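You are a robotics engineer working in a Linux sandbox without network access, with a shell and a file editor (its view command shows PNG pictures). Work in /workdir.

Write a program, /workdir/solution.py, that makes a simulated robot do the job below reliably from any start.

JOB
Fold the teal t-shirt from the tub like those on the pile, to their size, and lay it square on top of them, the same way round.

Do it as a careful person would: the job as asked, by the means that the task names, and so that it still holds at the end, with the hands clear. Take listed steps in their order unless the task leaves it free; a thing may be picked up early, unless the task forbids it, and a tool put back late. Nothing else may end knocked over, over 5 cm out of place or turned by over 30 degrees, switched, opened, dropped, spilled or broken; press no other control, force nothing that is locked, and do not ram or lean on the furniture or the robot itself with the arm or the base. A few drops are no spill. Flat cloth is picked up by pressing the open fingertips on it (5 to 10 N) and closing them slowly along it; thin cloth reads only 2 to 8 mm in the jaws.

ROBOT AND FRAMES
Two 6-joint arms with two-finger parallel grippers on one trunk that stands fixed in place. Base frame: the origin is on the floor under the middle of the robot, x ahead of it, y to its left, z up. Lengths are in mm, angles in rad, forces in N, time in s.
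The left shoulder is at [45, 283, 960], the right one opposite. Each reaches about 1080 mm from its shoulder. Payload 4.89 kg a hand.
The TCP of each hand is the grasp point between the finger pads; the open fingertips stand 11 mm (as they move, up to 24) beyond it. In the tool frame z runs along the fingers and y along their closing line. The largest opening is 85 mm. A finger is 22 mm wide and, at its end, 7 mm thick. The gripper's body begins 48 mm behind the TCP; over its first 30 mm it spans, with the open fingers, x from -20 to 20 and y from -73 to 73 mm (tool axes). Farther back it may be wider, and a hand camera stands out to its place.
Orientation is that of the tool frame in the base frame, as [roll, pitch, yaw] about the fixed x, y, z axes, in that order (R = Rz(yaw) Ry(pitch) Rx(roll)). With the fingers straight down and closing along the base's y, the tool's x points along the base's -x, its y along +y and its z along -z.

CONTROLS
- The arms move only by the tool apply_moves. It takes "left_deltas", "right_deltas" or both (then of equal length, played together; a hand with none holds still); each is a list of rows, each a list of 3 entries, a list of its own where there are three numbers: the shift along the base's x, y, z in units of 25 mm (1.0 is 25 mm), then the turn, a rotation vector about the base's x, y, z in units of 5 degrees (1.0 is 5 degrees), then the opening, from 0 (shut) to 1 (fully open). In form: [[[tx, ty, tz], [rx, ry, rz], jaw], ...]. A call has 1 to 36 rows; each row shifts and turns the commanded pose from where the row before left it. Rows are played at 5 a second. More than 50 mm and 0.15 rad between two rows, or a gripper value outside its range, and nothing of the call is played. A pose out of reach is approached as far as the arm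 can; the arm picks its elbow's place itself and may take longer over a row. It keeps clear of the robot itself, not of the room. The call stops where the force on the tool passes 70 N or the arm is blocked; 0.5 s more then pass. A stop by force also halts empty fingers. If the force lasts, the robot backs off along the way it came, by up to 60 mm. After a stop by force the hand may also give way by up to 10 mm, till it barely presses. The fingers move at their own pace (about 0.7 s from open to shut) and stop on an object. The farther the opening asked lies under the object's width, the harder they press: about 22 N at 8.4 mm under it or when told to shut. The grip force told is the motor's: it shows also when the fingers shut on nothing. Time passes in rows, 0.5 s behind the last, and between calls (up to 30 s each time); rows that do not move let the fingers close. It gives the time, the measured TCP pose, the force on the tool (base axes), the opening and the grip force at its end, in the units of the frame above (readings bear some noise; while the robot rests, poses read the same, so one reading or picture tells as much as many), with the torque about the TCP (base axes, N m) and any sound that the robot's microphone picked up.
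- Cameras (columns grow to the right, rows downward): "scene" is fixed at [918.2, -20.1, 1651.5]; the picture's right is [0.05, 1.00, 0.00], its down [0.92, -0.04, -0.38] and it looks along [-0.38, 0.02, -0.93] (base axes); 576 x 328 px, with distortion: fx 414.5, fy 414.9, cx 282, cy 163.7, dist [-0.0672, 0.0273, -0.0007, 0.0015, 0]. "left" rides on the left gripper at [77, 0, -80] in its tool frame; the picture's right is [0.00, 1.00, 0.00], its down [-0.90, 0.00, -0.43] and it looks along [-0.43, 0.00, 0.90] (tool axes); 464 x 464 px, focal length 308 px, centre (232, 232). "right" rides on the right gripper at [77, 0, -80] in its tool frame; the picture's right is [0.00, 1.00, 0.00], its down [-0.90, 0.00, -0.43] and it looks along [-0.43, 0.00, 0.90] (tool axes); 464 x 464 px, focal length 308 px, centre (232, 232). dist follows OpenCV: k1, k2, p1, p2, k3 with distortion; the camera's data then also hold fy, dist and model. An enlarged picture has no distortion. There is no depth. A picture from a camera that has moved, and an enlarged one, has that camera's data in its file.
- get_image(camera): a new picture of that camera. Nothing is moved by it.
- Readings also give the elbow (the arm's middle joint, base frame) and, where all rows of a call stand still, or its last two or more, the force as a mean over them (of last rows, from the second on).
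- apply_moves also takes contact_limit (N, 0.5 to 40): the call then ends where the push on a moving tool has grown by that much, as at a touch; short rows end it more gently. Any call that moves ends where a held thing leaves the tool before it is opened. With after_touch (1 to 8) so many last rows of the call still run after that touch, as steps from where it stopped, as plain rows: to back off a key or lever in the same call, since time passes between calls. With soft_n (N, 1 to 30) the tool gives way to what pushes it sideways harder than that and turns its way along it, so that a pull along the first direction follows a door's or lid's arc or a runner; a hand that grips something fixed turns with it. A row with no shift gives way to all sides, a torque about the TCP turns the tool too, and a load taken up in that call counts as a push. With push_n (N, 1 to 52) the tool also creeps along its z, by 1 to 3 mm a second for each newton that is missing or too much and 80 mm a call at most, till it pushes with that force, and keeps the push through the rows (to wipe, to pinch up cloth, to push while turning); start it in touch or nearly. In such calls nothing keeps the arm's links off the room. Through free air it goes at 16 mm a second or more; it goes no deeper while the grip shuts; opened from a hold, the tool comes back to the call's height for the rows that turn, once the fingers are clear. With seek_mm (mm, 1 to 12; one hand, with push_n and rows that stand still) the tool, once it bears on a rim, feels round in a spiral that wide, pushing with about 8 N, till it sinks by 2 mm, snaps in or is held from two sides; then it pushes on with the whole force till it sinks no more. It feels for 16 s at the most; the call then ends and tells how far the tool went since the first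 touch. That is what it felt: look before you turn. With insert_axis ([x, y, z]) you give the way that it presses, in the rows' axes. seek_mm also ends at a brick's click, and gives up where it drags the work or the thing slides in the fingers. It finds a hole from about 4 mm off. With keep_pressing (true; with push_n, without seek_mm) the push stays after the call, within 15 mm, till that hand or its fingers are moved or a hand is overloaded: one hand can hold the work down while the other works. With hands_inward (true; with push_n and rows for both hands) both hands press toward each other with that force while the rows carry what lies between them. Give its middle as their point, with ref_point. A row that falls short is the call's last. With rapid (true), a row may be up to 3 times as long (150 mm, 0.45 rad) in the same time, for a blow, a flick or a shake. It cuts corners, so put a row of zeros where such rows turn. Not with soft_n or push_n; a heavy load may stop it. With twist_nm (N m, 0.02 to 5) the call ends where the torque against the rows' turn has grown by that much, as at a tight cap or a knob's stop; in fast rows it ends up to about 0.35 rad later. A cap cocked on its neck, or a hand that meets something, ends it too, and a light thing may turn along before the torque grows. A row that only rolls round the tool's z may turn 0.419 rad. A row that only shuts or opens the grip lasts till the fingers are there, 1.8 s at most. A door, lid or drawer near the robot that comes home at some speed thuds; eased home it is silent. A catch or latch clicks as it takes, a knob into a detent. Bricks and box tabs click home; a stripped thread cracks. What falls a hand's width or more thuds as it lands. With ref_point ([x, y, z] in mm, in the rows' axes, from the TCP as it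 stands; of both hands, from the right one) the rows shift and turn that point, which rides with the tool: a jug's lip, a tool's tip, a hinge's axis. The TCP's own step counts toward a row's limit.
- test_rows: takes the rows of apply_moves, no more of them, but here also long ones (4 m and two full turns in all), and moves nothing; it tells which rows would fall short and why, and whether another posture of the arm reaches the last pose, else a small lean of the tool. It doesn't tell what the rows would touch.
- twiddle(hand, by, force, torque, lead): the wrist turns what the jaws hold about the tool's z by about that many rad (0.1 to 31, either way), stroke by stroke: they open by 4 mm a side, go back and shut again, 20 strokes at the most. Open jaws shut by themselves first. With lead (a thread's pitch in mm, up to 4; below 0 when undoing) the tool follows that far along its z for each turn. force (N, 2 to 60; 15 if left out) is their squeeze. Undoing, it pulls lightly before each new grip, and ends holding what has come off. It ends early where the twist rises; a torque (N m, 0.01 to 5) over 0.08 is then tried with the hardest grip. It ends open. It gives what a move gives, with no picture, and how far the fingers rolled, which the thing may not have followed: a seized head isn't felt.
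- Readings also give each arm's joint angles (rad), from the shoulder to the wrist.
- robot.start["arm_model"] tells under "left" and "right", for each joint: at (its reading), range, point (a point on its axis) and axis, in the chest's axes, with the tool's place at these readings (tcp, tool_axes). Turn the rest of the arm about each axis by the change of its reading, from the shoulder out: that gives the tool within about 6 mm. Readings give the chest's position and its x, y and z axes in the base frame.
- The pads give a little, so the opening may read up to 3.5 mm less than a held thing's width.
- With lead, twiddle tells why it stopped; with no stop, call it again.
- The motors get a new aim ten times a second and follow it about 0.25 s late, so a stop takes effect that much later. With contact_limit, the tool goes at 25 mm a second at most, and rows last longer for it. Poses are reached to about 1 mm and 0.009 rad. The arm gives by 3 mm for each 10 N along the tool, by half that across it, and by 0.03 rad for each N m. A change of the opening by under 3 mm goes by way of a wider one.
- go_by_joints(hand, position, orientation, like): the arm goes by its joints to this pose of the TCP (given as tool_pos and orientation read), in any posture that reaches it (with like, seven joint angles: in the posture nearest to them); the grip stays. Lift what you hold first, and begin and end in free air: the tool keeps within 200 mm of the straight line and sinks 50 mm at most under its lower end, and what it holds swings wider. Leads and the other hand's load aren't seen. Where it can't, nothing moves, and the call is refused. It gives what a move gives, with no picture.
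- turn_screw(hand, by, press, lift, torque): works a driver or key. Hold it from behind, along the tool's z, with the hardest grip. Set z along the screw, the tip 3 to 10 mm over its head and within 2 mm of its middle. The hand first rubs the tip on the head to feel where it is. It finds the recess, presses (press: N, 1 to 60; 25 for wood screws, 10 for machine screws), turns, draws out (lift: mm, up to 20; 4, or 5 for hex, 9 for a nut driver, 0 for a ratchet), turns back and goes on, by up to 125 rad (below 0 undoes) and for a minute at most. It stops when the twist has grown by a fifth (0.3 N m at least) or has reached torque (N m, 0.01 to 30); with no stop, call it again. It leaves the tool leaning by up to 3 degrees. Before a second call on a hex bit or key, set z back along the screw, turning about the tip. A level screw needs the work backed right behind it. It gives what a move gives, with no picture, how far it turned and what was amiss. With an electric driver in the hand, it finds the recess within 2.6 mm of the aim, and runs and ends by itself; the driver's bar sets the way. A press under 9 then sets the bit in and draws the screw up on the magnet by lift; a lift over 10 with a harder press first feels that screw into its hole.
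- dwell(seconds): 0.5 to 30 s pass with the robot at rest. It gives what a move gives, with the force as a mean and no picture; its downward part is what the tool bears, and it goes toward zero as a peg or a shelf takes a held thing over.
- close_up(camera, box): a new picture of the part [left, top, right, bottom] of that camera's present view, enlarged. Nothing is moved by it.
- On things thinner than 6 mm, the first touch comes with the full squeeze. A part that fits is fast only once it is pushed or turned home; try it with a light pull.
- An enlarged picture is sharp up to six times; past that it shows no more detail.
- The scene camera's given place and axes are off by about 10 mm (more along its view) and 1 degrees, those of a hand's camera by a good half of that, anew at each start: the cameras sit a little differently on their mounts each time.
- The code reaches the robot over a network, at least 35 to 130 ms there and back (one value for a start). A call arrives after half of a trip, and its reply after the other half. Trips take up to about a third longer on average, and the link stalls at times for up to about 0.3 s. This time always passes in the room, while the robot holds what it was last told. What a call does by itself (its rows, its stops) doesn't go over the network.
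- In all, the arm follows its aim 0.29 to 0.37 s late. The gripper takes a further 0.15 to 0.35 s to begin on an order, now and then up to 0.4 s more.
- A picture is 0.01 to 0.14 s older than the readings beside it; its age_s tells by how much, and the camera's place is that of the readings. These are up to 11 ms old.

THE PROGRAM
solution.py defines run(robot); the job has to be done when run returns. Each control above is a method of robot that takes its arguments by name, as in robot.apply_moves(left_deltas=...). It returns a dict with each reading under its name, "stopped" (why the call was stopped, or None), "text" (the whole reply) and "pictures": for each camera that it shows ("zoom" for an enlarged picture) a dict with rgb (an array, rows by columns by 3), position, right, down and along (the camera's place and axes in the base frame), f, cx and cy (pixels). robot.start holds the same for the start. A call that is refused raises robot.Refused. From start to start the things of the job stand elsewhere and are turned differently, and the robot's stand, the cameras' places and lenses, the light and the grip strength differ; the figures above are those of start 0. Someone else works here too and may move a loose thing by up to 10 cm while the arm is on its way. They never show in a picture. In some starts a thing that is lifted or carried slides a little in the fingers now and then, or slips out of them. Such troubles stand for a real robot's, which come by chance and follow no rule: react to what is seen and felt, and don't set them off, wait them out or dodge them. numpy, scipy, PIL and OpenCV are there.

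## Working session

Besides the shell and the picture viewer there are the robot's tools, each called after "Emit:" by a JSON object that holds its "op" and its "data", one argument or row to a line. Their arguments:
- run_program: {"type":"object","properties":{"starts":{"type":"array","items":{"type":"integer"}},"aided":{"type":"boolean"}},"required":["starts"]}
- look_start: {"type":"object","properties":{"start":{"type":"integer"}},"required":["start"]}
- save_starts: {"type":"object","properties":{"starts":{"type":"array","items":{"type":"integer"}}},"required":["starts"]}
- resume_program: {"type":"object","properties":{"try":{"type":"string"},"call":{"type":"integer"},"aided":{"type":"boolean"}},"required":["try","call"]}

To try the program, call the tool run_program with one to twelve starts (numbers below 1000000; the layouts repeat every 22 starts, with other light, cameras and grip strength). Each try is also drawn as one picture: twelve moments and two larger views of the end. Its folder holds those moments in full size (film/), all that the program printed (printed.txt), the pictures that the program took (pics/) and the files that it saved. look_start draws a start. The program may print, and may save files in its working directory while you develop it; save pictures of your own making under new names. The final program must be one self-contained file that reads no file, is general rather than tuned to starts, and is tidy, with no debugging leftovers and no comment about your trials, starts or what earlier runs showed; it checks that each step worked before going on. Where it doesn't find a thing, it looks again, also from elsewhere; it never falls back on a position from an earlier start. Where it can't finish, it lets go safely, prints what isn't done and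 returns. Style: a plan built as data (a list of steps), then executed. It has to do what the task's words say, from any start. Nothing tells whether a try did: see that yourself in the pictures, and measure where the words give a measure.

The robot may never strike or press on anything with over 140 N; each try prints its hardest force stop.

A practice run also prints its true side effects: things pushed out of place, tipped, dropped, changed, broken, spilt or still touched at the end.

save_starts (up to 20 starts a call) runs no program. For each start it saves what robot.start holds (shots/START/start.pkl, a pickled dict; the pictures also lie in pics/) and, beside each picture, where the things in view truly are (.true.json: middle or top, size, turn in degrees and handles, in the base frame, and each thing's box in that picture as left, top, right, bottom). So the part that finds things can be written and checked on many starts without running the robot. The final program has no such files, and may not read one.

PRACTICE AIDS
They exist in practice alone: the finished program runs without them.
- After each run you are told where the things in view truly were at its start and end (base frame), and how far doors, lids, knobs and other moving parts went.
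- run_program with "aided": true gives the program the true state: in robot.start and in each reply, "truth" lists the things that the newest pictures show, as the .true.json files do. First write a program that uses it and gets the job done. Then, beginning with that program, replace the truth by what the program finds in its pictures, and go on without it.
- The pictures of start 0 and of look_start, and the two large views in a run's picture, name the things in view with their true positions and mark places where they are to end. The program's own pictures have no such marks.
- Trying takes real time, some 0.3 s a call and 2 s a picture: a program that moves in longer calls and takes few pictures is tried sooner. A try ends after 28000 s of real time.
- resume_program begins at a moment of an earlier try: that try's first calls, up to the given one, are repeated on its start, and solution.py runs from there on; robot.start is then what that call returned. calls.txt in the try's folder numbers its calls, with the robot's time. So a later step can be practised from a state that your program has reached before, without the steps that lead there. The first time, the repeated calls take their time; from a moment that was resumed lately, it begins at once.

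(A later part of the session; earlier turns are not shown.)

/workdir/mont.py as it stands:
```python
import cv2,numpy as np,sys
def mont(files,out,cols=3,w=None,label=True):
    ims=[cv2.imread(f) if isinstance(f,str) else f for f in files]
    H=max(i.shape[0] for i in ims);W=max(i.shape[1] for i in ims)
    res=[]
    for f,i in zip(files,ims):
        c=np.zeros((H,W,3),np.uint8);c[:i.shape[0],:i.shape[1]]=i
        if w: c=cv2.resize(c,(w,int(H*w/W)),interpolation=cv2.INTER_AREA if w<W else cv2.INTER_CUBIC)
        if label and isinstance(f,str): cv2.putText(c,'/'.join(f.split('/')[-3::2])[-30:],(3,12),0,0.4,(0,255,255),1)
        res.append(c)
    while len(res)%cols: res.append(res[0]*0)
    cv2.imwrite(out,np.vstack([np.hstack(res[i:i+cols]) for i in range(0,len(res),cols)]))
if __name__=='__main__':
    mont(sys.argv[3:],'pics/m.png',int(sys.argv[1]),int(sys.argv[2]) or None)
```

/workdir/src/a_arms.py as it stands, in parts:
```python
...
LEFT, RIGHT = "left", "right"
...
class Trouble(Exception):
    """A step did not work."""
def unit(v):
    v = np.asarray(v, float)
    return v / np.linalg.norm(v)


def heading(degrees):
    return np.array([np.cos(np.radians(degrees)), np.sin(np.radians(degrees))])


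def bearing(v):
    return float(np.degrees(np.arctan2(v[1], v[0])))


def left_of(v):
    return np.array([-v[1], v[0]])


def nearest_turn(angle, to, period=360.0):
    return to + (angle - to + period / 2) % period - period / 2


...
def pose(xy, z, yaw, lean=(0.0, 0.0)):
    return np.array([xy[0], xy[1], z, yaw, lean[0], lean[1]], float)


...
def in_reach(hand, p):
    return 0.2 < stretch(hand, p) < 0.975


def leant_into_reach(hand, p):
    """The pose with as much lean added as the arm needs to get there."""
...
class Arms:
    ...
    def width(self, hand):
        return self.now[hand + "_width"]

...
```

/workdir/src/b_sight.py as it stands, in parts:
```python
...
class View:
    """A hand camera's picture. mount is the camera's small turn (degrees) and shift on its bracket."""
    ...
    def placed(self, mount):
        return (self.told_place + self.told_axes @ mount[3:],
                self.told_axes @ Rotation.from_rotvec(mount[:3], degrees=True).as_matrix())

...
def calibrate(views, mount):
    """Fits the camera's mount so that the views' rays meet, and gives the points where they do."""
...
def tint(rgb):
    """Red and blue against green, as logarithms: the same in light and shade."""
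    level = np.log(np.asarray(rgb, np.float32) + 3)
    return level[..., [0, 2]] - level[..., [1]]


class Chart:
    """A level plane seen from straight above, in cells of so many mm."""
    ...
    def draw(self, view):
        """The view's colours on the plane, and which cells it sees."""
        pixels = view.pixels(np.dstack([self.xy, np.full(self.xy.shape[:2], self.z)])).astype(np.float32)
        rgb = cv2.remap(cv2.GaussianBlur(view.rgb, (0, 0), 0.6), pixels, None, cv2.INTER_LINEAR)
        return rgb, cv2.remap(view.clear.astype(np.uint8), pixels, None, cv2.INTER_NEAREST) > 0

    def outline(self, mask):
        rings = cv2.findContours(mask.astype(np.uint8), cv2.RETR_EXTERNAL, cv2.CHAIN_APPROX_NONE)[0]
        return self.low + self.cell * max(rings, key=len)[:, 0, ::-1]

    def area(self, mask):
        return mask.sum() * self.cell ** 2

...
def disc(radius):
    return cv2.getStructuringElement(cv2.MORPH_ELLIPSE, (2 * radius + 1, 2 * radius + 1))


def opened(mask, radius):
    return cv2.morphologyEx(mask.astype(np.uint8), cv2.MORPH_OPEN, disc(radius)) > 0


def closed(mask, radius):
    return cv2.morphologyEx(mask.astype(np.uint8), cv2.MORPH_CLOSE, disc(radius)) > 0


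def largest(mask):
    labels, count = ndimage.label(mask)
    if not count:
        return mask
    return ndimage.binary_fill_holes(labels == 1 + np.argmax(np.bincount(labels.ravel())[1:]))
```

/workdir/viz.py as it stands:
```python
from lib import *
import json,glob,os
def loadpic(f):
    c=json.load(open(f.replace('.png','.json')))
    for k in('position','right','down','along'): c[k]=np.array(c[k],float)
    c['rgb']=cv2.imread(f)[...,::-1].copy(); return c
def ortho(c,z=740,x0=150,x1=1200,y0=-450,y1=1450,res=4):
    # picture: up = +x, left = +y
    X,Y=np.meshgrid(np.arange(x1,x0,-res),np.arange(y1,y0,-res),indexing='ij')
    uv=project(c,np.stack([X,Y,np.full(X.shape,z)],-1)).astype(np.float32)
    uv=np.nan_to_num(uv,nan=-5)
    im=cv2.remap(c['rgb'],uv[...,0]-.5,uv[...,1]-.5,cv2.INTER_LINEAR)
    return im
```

View /workdir/pics/m.png

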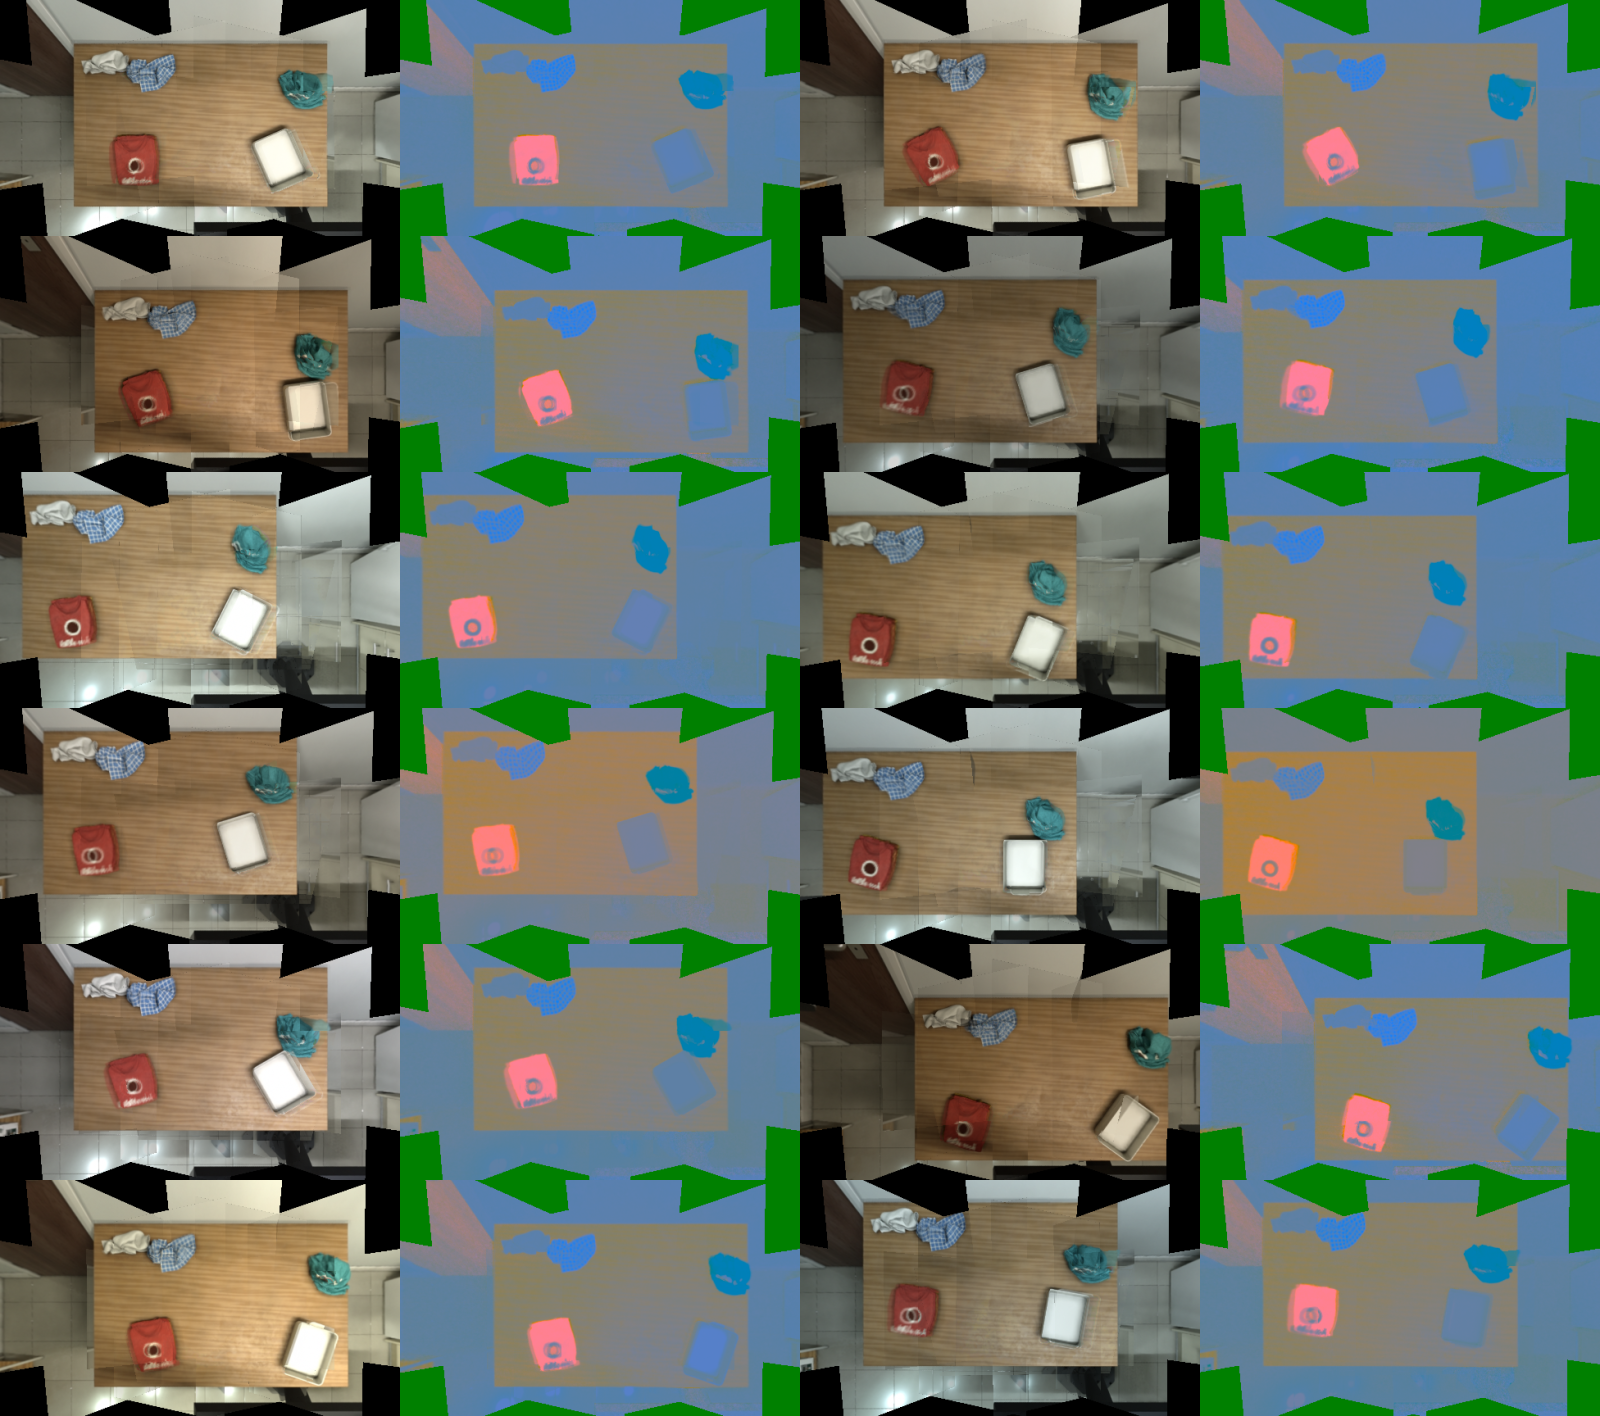

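```bash
cd /workdir; cat > src/c_table.py <<'E'


def is_teal(rgb):
    red, blue = np.moveaxis(tint(rgb), -1, 0)
    return (red < -0.3) & (blue > -0.35) & (blue < 0.2)


def is_red(rgb):
    red, blue = np.moveaxis(tint(rgb), -1, 0)
    return (red > 0.6) & (blue > -0.45)


def warmth(rgb):
    return -np.diff(tint(rgb), axis=-1)[..., 0]


class Box:
    """A rectangle on the table: its middle, the unit vector along it, its length and its width."""

    def __init__(self, middle, way, length, width):
        self.middle, self.way, self.length, self.width = np.array(middle, float), unit(way), length, width

    def point(self, along, across=0.0):
        return self.middle + along * self.way + across * left_of(self.way)

    def local(self, points):
        return (np.asarray(points) - self.middle) @ np.stack([self.way, left_of(self.way)], axis=1)


def box_round(outline, way):
    """The rectangle that fits an outline's four sides, with its length about along way."""
    turn = nearest_turn(cv2.minAreaRect(outline.astype(np.float32))[2], bearing(way), 90)
    box = Box(outline.mean(axis=0), heading(turn), 0, 0)
    for _ in range(3):
        local = box.local(outline)
        low, high = np.percentile(local, [3, 97], axis=0)
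        local -= (low + high) / 2
        half, places, slopes = (high - low) / 2, np.zeros((2, 2)), []
        for axis in (0, 1):
            for k, sign in enumerate((-1, 1)):
                side = local[(sign * local[:, axis] > half[axis] / 2) & (abs(local[:, 1 - axis]) < 0.8 * half[1 - axis])]
                if len(side) < 5:
                    raise Trouble("an outline has no four sides")
                places[axis, k] = np.median(side[:, axis])
                slopes.append(np.polyfit(side[:, 1 - axis], side[:, axis], 1)[0] * (1 if axis else -1))
        turn += np.degrees(np.arctan(np.median(slopes)))
        box = Box(box.point(*((low + high) / 2 + places.mean(axis=1))), heading(turn), *(places[:, 1] - places[:, 0]))
    return box


class Table:
    """The table as the first views show it: its height and edges, and about where things are on it."""

    def __init__(self, views, points):
        heights = np.arange(400.0, 1000.0)
        self.z = heights[np.exp(-((points[:, 2:] - heights) / 4) ** 2).sum(axis=0).argmax()]
        self.chart = chart = Chart((100, -600), (1300, 1600), self.z, 5)
        drawn = [chart.draw(v) for v in views]
        seen = np.sum([sees for _, sees in drawn], axis=0)
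        colours = np.concatenate([rgb[sees] for rgb, sees in drawn])
        warm = warmth(colours[~is_red(colours)])
        self.wood = np.median(warm[warm > (np.percentile(warm, 10) + np.percentile(warm, 90)) / 2])

        def share(test):
            return np.sum([test(rgb) & sees for rgb, sees in drawn], axis=0) / np.maximum(seen, 1)

        self.bare = share(self.is_wood) > 0.49
        top = largest(opened(self.bare | (share(is_red) > 0.5), 4))
        if chart.area(top) < 3e5:
            raise Trouble("the table was not found")
        x, y = np.where(top[..., None], chart.xy, np.nan).transpose(2, 0, 1)
        columns, rows = top.sum(axis=0) > 40, top.sum(axis=1) > 40
        self.low = np.array([np.median(np.nanmin(x[:, columns], axis=0)), np.percentile(np.nanmin(y[rows], axis=1), 30)])
        self.high = np.array([np.percentile(np.nanmax(x[:, columns], axis=0), 70), np.median(np.nanmax(y[rows], axis=1))])
        on = self.holds(chart.xy, 5)
        teal, red = on & (share(is_teal) > 0.5), on & (share(is_red) > 0.5)
        pale = on & (share(self.is_pale) > 0.5)
        blobs = {"shirt": largest(opened(teal, 1)), "pile": largest(opened(red, 1)), "tub": largest(opened(pale, 9))}
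        self.places = {name: chart.xy[blob].mean(axis=0) for name, blob in blobs.items() if chart.area(blob) > 8000}
        movable = cv2.dilate((blobs["shirt"] | blobs["tub"]).astype(np.uint8), disc(14)) > 0
        self.taken = opened(on & (seen > 0) & ~self.bare & ~movable, 2)

    def is_wood(self, rgb):
        return (warmth(rgb) > self.wood - 0.26) & ~is_red(rgb)

    def is_pale(self, rgb):
        return (warmth(rgb) <= self.wood - 0.26) & (warmth(rgb) > self.wood - 0.72) & ~is_teal(rgb)

    def holds(self, xy, margin=0.0):
        return ((xy > self.low + margin) & (xy < self.high - margin)).all(axis=-1)


def find_tub(table, view, near):
    """The tub's rim, from a view above it."""
    chart = Chart(near - 320, near + 320, table.z + TUB_HEIGHT, 2)
    rgb, sees = chart.draw(view)
    eye = view.placed(view.mount)[0]
    behind = eye[:2] + (chart.xy - eye[:2]) * (eye[2] - table.z) / (eye[2] - chart.z)
    rim = largest(opened(table.is_pale(rgb) & sees & table.holds(behind, 10), 10))
    if chart.area(rim) < 20000:
        raise Trouble("the tub was not found")
    return box_round(chart.outline(rim), (1, 0))


def find_pile(table, views, points, near):
    """The pile's top: a box that runs toward the collar, and its height."""
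    above = points[(np.linalg.norm(points[:, :2] - near, axis=1) < 90) & (points[:, 2] > table.z + 5), 2]
    if len(above) < 8:
        raise Trouble("the pile's height was not found")
    chart = Chart(near - 260, near + 260, np.median(above), 1.5)
    drawn = [chart.draw(v) for v in views]
    top = largest(closed(np.all([~table.is_wood(rgb) | ~sees for rgb, sees in drawn], axis=0)
                         & np.any([closed(is_red(rgb), 14) & sees for rgb, sees in drawn], axis=0), 3))
    if chart.area(top) < 20000:
        raise Trouble("the pile was not found")
    rgb, sees = drawn[-1]
    printed = chart.xy[sees & ndimage.binary_erosion(top, iterations=6) & (tint(rgb)[..., 0] < 0.4)]
    if len(printed) < 50:
        raise Trouble("the print on the pile was not found")
    return box_round(chart.outline(top), chart.xy[top].mean(axis=0) - printed.mean(axis=0)), chart.z
E
sed -i 's/^STILL = .*/&\nTUB_HEIGHT = 70.0/' src/a_arms.py
cat > t_map.py <<'E'
exec(open('src/a_arms.py').read()+open('src/b_sight.py').read()+open('src/c_table.py').read())
from viz import loadpic
from mont import mont
import glob,pickle,json,time
def pics(k,run='010'): return [loadpic(f) for f in sorted(glob.glob(f'runs/{run}_start{k}/pics/*_left.png'))[1:]]
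ims=[];TB={}
for k in (0,1,3,5,7,8,9,12,13,19,20,21):
    t0=time.process_time()
    mount=np.zeros(6); P=pics(k); V=[View(c,mount) for c in P[:5]]
    X=calibrate(V,mount); T=Table(V,X)
    tr=json.load(open(f'shots/{k}/pics/000_scene.true.json'))['things'][1]
    v=min(V,key=lambda v:np.linalg.norm(v.told_place[:2]-T.places['tub']))
    tub=find_tub(T,v,T.places['tub'])
    W=[View(c,mount) for c in (P[5],P[7])]; X=calibrate(V+W,mount); z1=T.z; T=Table(V,X)
    pile,pz=find_pile(T,W,X,T.places['pile'])
    tk=T.chart.xy[T.taken]-T.low; bl=tk[tk[:,0]>500]
    print(k,z1,T.z,T.low,T.high-T.low,'tub',(tub.middle-tr['centre'][:2]).round(),round(bearing(tub.way)-tr['yaw'],1),round(tub.length),round(tub.width),'uv',(tub.middle-T.low).round(),'pile',(pile.middle-T.low).round(),round(bearing(pile.way),1),round(pile.length),round(pile.width),round(pz-T.z),round(pz),'blue',bl.min(0),round(time.process_time()-t0,1))
    TB[k]=dict(low=T.low,high=T.high,tub=(tub.middle,tub.way),pile=(pile.middle,pile.way),shirt=T.places['shirt'])
    ch=Chart(pile.middle-200,pile.middle+200,pz,1); im=ch.draw(W[1])[0][...,::-1].copy()
    q=np.array([pile.point(a*pile.length/2,b*pile.width/2) for a,b in((1,1),(1,-1),(-1,-1),(-1,1))]); cv2.polylines(im,[(q-ch.low)[:,::-1].round().astype(np.int32)],True,(0,255,0))
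    cv2.circle(im,tuple((pile.point(pile.length/2)-ch.low)[::-1].astype(int).tolist()),4,(255,255,0)); ims.append(im[::-1,::-1].copy())
mont(ims,'pics/m.png',4,400); pickle.dump(TB,open('tb.pkl','wb'))
E
python3 t_map.py
```

```text
0 741.0 741.0 [245. -95.] [ 790. 1235.] tub [-0.  0.] -0.1 240 190 uv [234. 237.] pile [229. 919.] 1.1 219 200 36 777 blue [555. 740.] 1.2
1 739.0 740.0 [ 245. -145.] [ 790. 1240.] tub [4. 1.] 0.3 241 191 uv [201. 235.] pile [248. 983.] 26.1 219 198 36 776 blue [555. 740.] 1.1
3 742.0 742.0 [ 195. -195.] [ 790. 1235.] tub [15.  2.] 1.6 225 189 uv [235. 213.] pile [267. 964.] 18.1 223 199 34 776 blue [555. 740.] 1.2
5 740.0 741.0 [245.  55.] [ 790. 1235.] tub [0. 2.] -0.0 241 191 uv [242. 267.] pile [266. 899.] -13.0 218 199 35 776 blue [555. 740.] 1.2
7 738.0 738.0 [340. 155.] [ 795. 1235.] tub [-0.  1.] 0.3 242 192 uv [187. 172.] pile [188. 969.] 6.9 205 199 35 773 blue [560. 740.] 1.2
8 742.0 741.0 [245. 150.] [ 790. 1240.] tub [ 7. -2.] -0.4 227 193 uv [174. 187.] pile [201. 980.] -8.9 198 200 33 774 blue [555. 745.] 1.1
9 743.0 742.0 [340.  55.] [ 795. 1235.] tub [-1.  1.] -0.0 242 192 uv [249. 260.] pile [218. 963.] 5.6 221 201 35 777 blue [560. 740.] 1.2
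12 741.0 740.0 [245. 150.] [ 790. 1240.] tub [0. 0.] -0.1 242 192 uv [241. 251.] pile [258. 975.] -13.7 201 200 34 774 blue [555. 745.] 1.1
13 740.0 742.0 [340. -95.] [ 790. 1235.] tub [-1. -0.] -0.2 241 191 uv [233. 233.] pile [243. 934.] 13.8 220 201 34 776 blue [560. 740.] 1.2
19 742.0 741.0 [ 195. -295.] [ 790. 1270.] tub [2. 2.] 0.7 240 193 uv [182. 224.] pile [185. 979.] -15.4 221 201 33 774 blue [555. 740.] 1.1
20 736.0 739.0 [ 245. -195.] [ 790. 1240.] tub [0. 0.] 0.2 243 195 uv [178. 201.] pile [209. 934.] 9.5 220 199 35 774 blue [555. 740.] 1.3
21 736.0 740.0 [345. -45.] [ 790. 1235.] tub [ -5. -33.] 0.0 240 125 uv [225. 228.] pile [276. 967.] -9.3 202 199 34 774 blue [560. 740.] 1.2
```

View /workdir/pics/m.png

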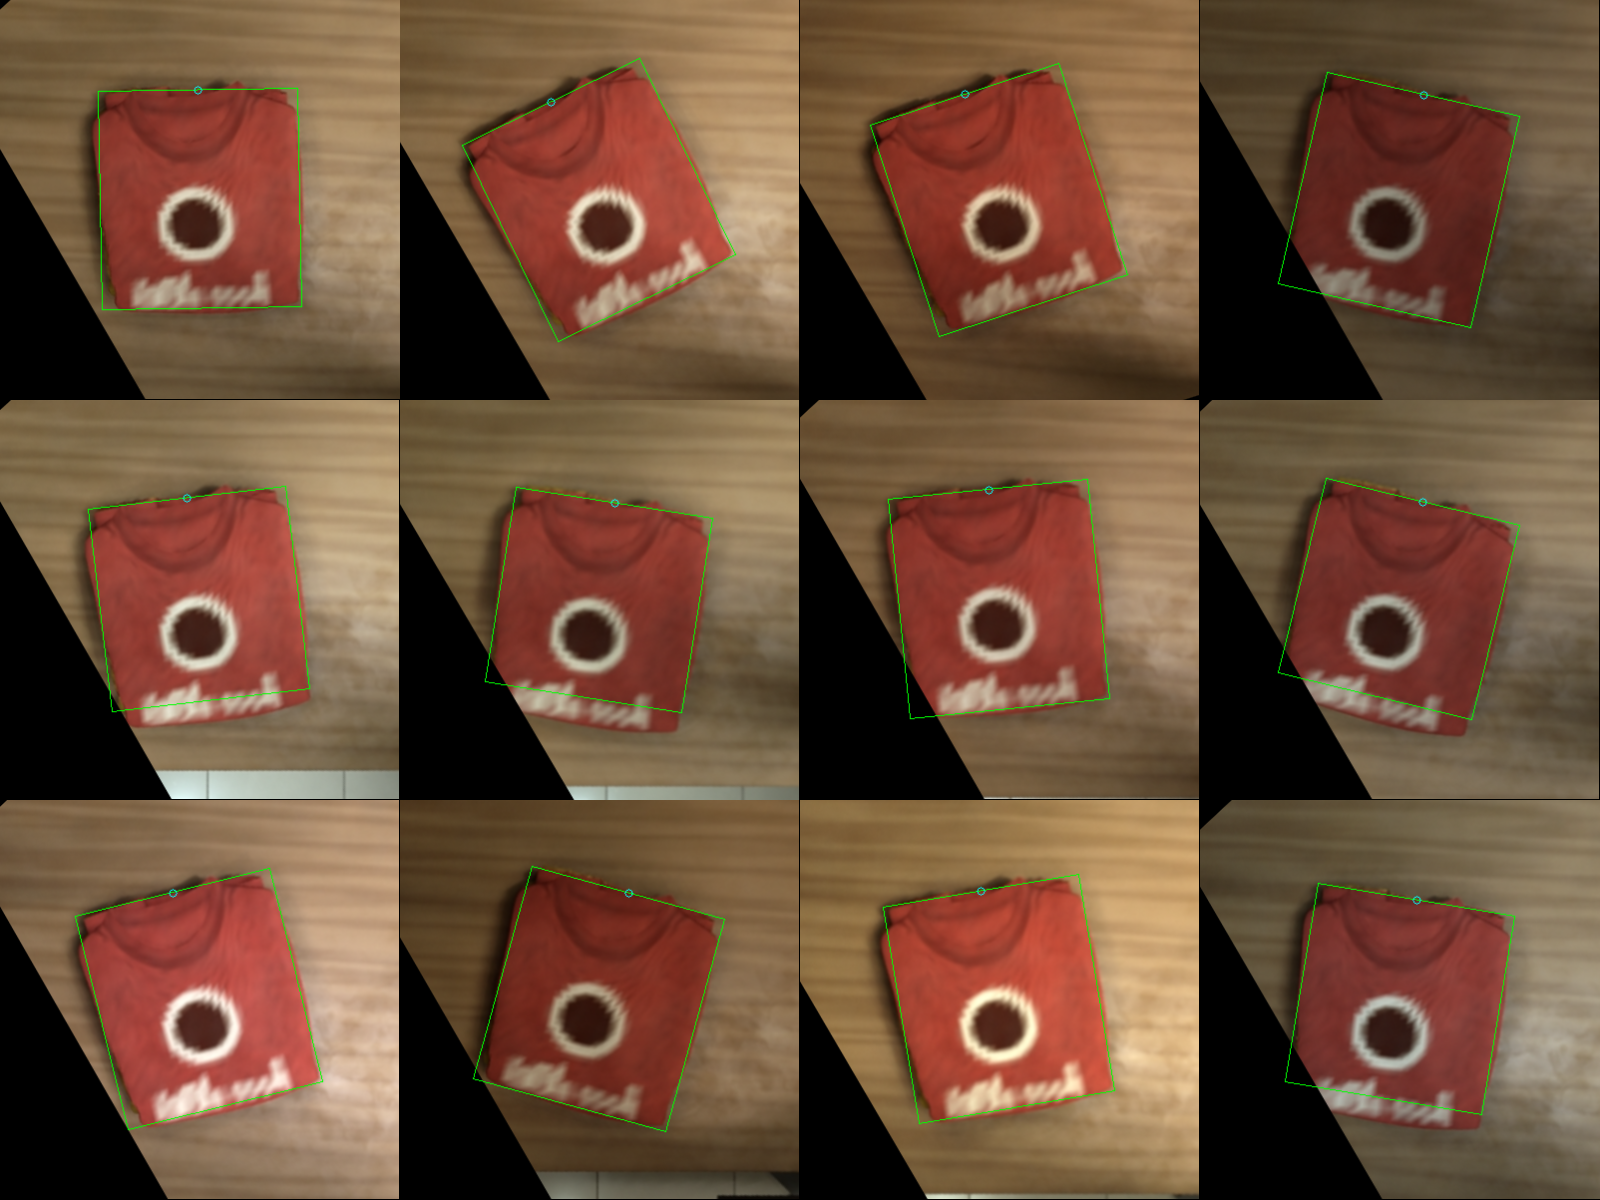

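```bash
cd /workdir; python3 - <<'E'
s=open('src/c_table.py').read()
old=s[s.index("    top = largest(closed(np.all"):s.index("    if chart.area(top) < 20000:")]
new='''    red = np.all([closed(is_red(rgb), 3) | ~sees for rgb, sees in drawn], axis=0) & np.any([s for _, s in drawn], axis=0)
    top = hull_of(largest(closed(opened(red, 1), 16)))
'''
s=s.replace(old,new); open('src/c_table.py','w').write(s)
s=open('src/b_sight.py').read()
s+='''

def hull_of(mask):
    hull = np.zeros(mask.shape, np.uint8)
    if mask.any():
        cv2.fillConvexPoly(hull, cv2.convexHull(np.argwhere(mask)[:, ::-1].astype(np.int32)), 1)
    return hull > 0
'''
open('src/b_sight.py','w').write(s)
E
python3 t_map.py | cut -d' ' -f1,12- | sed 's/.*pile/pile/'
python3 - <<'E'
exec(open('/workdir/src/a_arms.py').read()+open('/workdir/src/b_sight.py').read()+open('/workdir/src/c_table.py').read())
for th in(-20,-26):
 for x0,y0 in((340,155),(245,150),(340,55),(340,-95),(195,-195),(195,-295),(245,-195)):
    F=Box((max(x0+330,570),y0+350),heading(th),0,0); out=[]
    for h,a,b,z in((RIGHT,270,-150,490),(RIGHT,240,-150,490),(RIGHT,240,-240,40),(RIGHT,200,-140,26),(RIGHT,200,-70,26),(RIGHT,-200,-70,26),(RIGHT,-270,-240,450),(RIGHT,-270,-150,490),(LEFT,-270,150,490),(LEFT,-200,140,26),(LEFT,130,-220,26),(LEFT,270,150,490)):
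        p=leant_into_reach(h,pose(F.point(a,b),740+z,0)); out.append(f"{np.hypot(*p[4:]):.0f}{'' if in_reach(h,p) else '!'}")
    print(th,x0,y0,*out,'minx',F.point(-270,-240).round(),(F.point(-220,-165)-(x0,y0)).round(),(F.point(150,-250)-(x0,y0)).round(),(F.point(240,250)-(x0,y0)).round(),(F.point(-150,250)-(x0,y0)).round())
E
```

```text
pile [229. 919.] 2.0 226 200 36 777 blue [555. 740.] 1.2
pile [247. 983.] 26.8 227 201 36 776 blue [555. 740.] 1.1
pile [269. 964.] 18.8 228 201 34 776 blue [555. 740.] 1.1
pile [265. 900.] -12.5 226 202 35 776 blue [555. 740.] 1.2
pile [180. 969.] 7.9 227 201 35 773 blue [560. 740.] 1.1
pile [190. 981.] -8.2 226 203 33 774 blue [555. 745.] 1.1
pile [218. 964.] 6.4 227 203 35 777 blue [560. 740.] 1.1
pile [249. 978.] -13.9 226 203 34 774 blue [555. 745.] 1.1
pile [243. 934.] 14.3 227 202 34 776 blue [560. 740.] 1.2
pile [186. 978.] -14.6 227 202 33 774 blue [555. 740.] 1.1
pile [208. 934.] 10.0 226 201 35 774 blue [555. 740.] 1.2
pile [267. 969.] -8.0 226 203 34 774 blue [560. 740.] 1.1
-20 340 155 75! 76! 18 45 76! 29 16 38 0 0 0 38 minx [334. 372.] [ 67. 270.] [385.  64.] [641. 503.] [275. 636.]
-20 245 150 55 51 0 18 42 17 10 32 0 0 0 19 minx [239. 367.] [ 67. 270.] [385.  64.] [641. 503.] [275. 636.]
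-20 340 55 60 54 3 18 41 4 0 20 0 0 0 36 minx [334. 272.] [ 67. 270.] [385.  64.] [641. 503.] [275. 636.]
-20 340 -95 38 33 0 0 10 0 0 0 0 0 0 37 minx [334. 122.] [ 67. 270.] [385.  64.] [641. 503.] [275. 636.]
-20 195 -195 12 9 0 0 0 0 0 0 0 0 0 22 minx [234.  22.] [112. 270.] [430.  64.] [686. 503.] [320. 636.]
-20 195 -295 6 2 0 0 0 0 0 0 0 0 0 27 minx [234. -78.] [112. 270.] [430.  64.] [686. 503.] [320. 636.]
-20 245 -195 13 9 0 0 0 0 0 0 0 0 0 23 minx [239.  22.] [ 67. 270.] [385.  64.] [641. 503.] [275. 636.]
-26 340 155 75! 68 9 32 75! 38 21 45 0 0 0 37 minx [322. 408.] [ 60. 298.] [355.  60.] [655. 469.] [305. 640.]
-26 245 150 46 44 0 11 31 23 16 38 0 0 0 19 minx [227. 403.] [ 60. 298.] [355.  60.] [655. 469.] [305. 640.]
-26 340 55 49 46 0 12 31 9 4 25 0 0 0 36 minx [322. 308.] [ 60. 298.] [355.  60.] [655. 469.] [305. 640.]
-26 340 -95 31 28 0 0 5 0 0 1 0 0 0 39 minx [322. 158.] [ 60. 298.] [355.  60.] [655. 469.] [305. 640.]
-26 195 -195 7 4 0 0 0 0 0 0 0 0 0 24 minx [222.  58.] [105. 298.] [400.  60.] [700. 469.] [350. 640.]
-26 195 -295 0 0 0 0 0 0 0 0 0 0 0 30 minx [222. -42.] [105. 298.] [400.  60.] [700. 469.] [350. 640.]
-26 245 -195 8 4 0 0 0 0 0 0 0 0 0 25 minx [227.  58.] [ 60. 298.] [355.  60.] [655. 469.] [305. 640.]
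```

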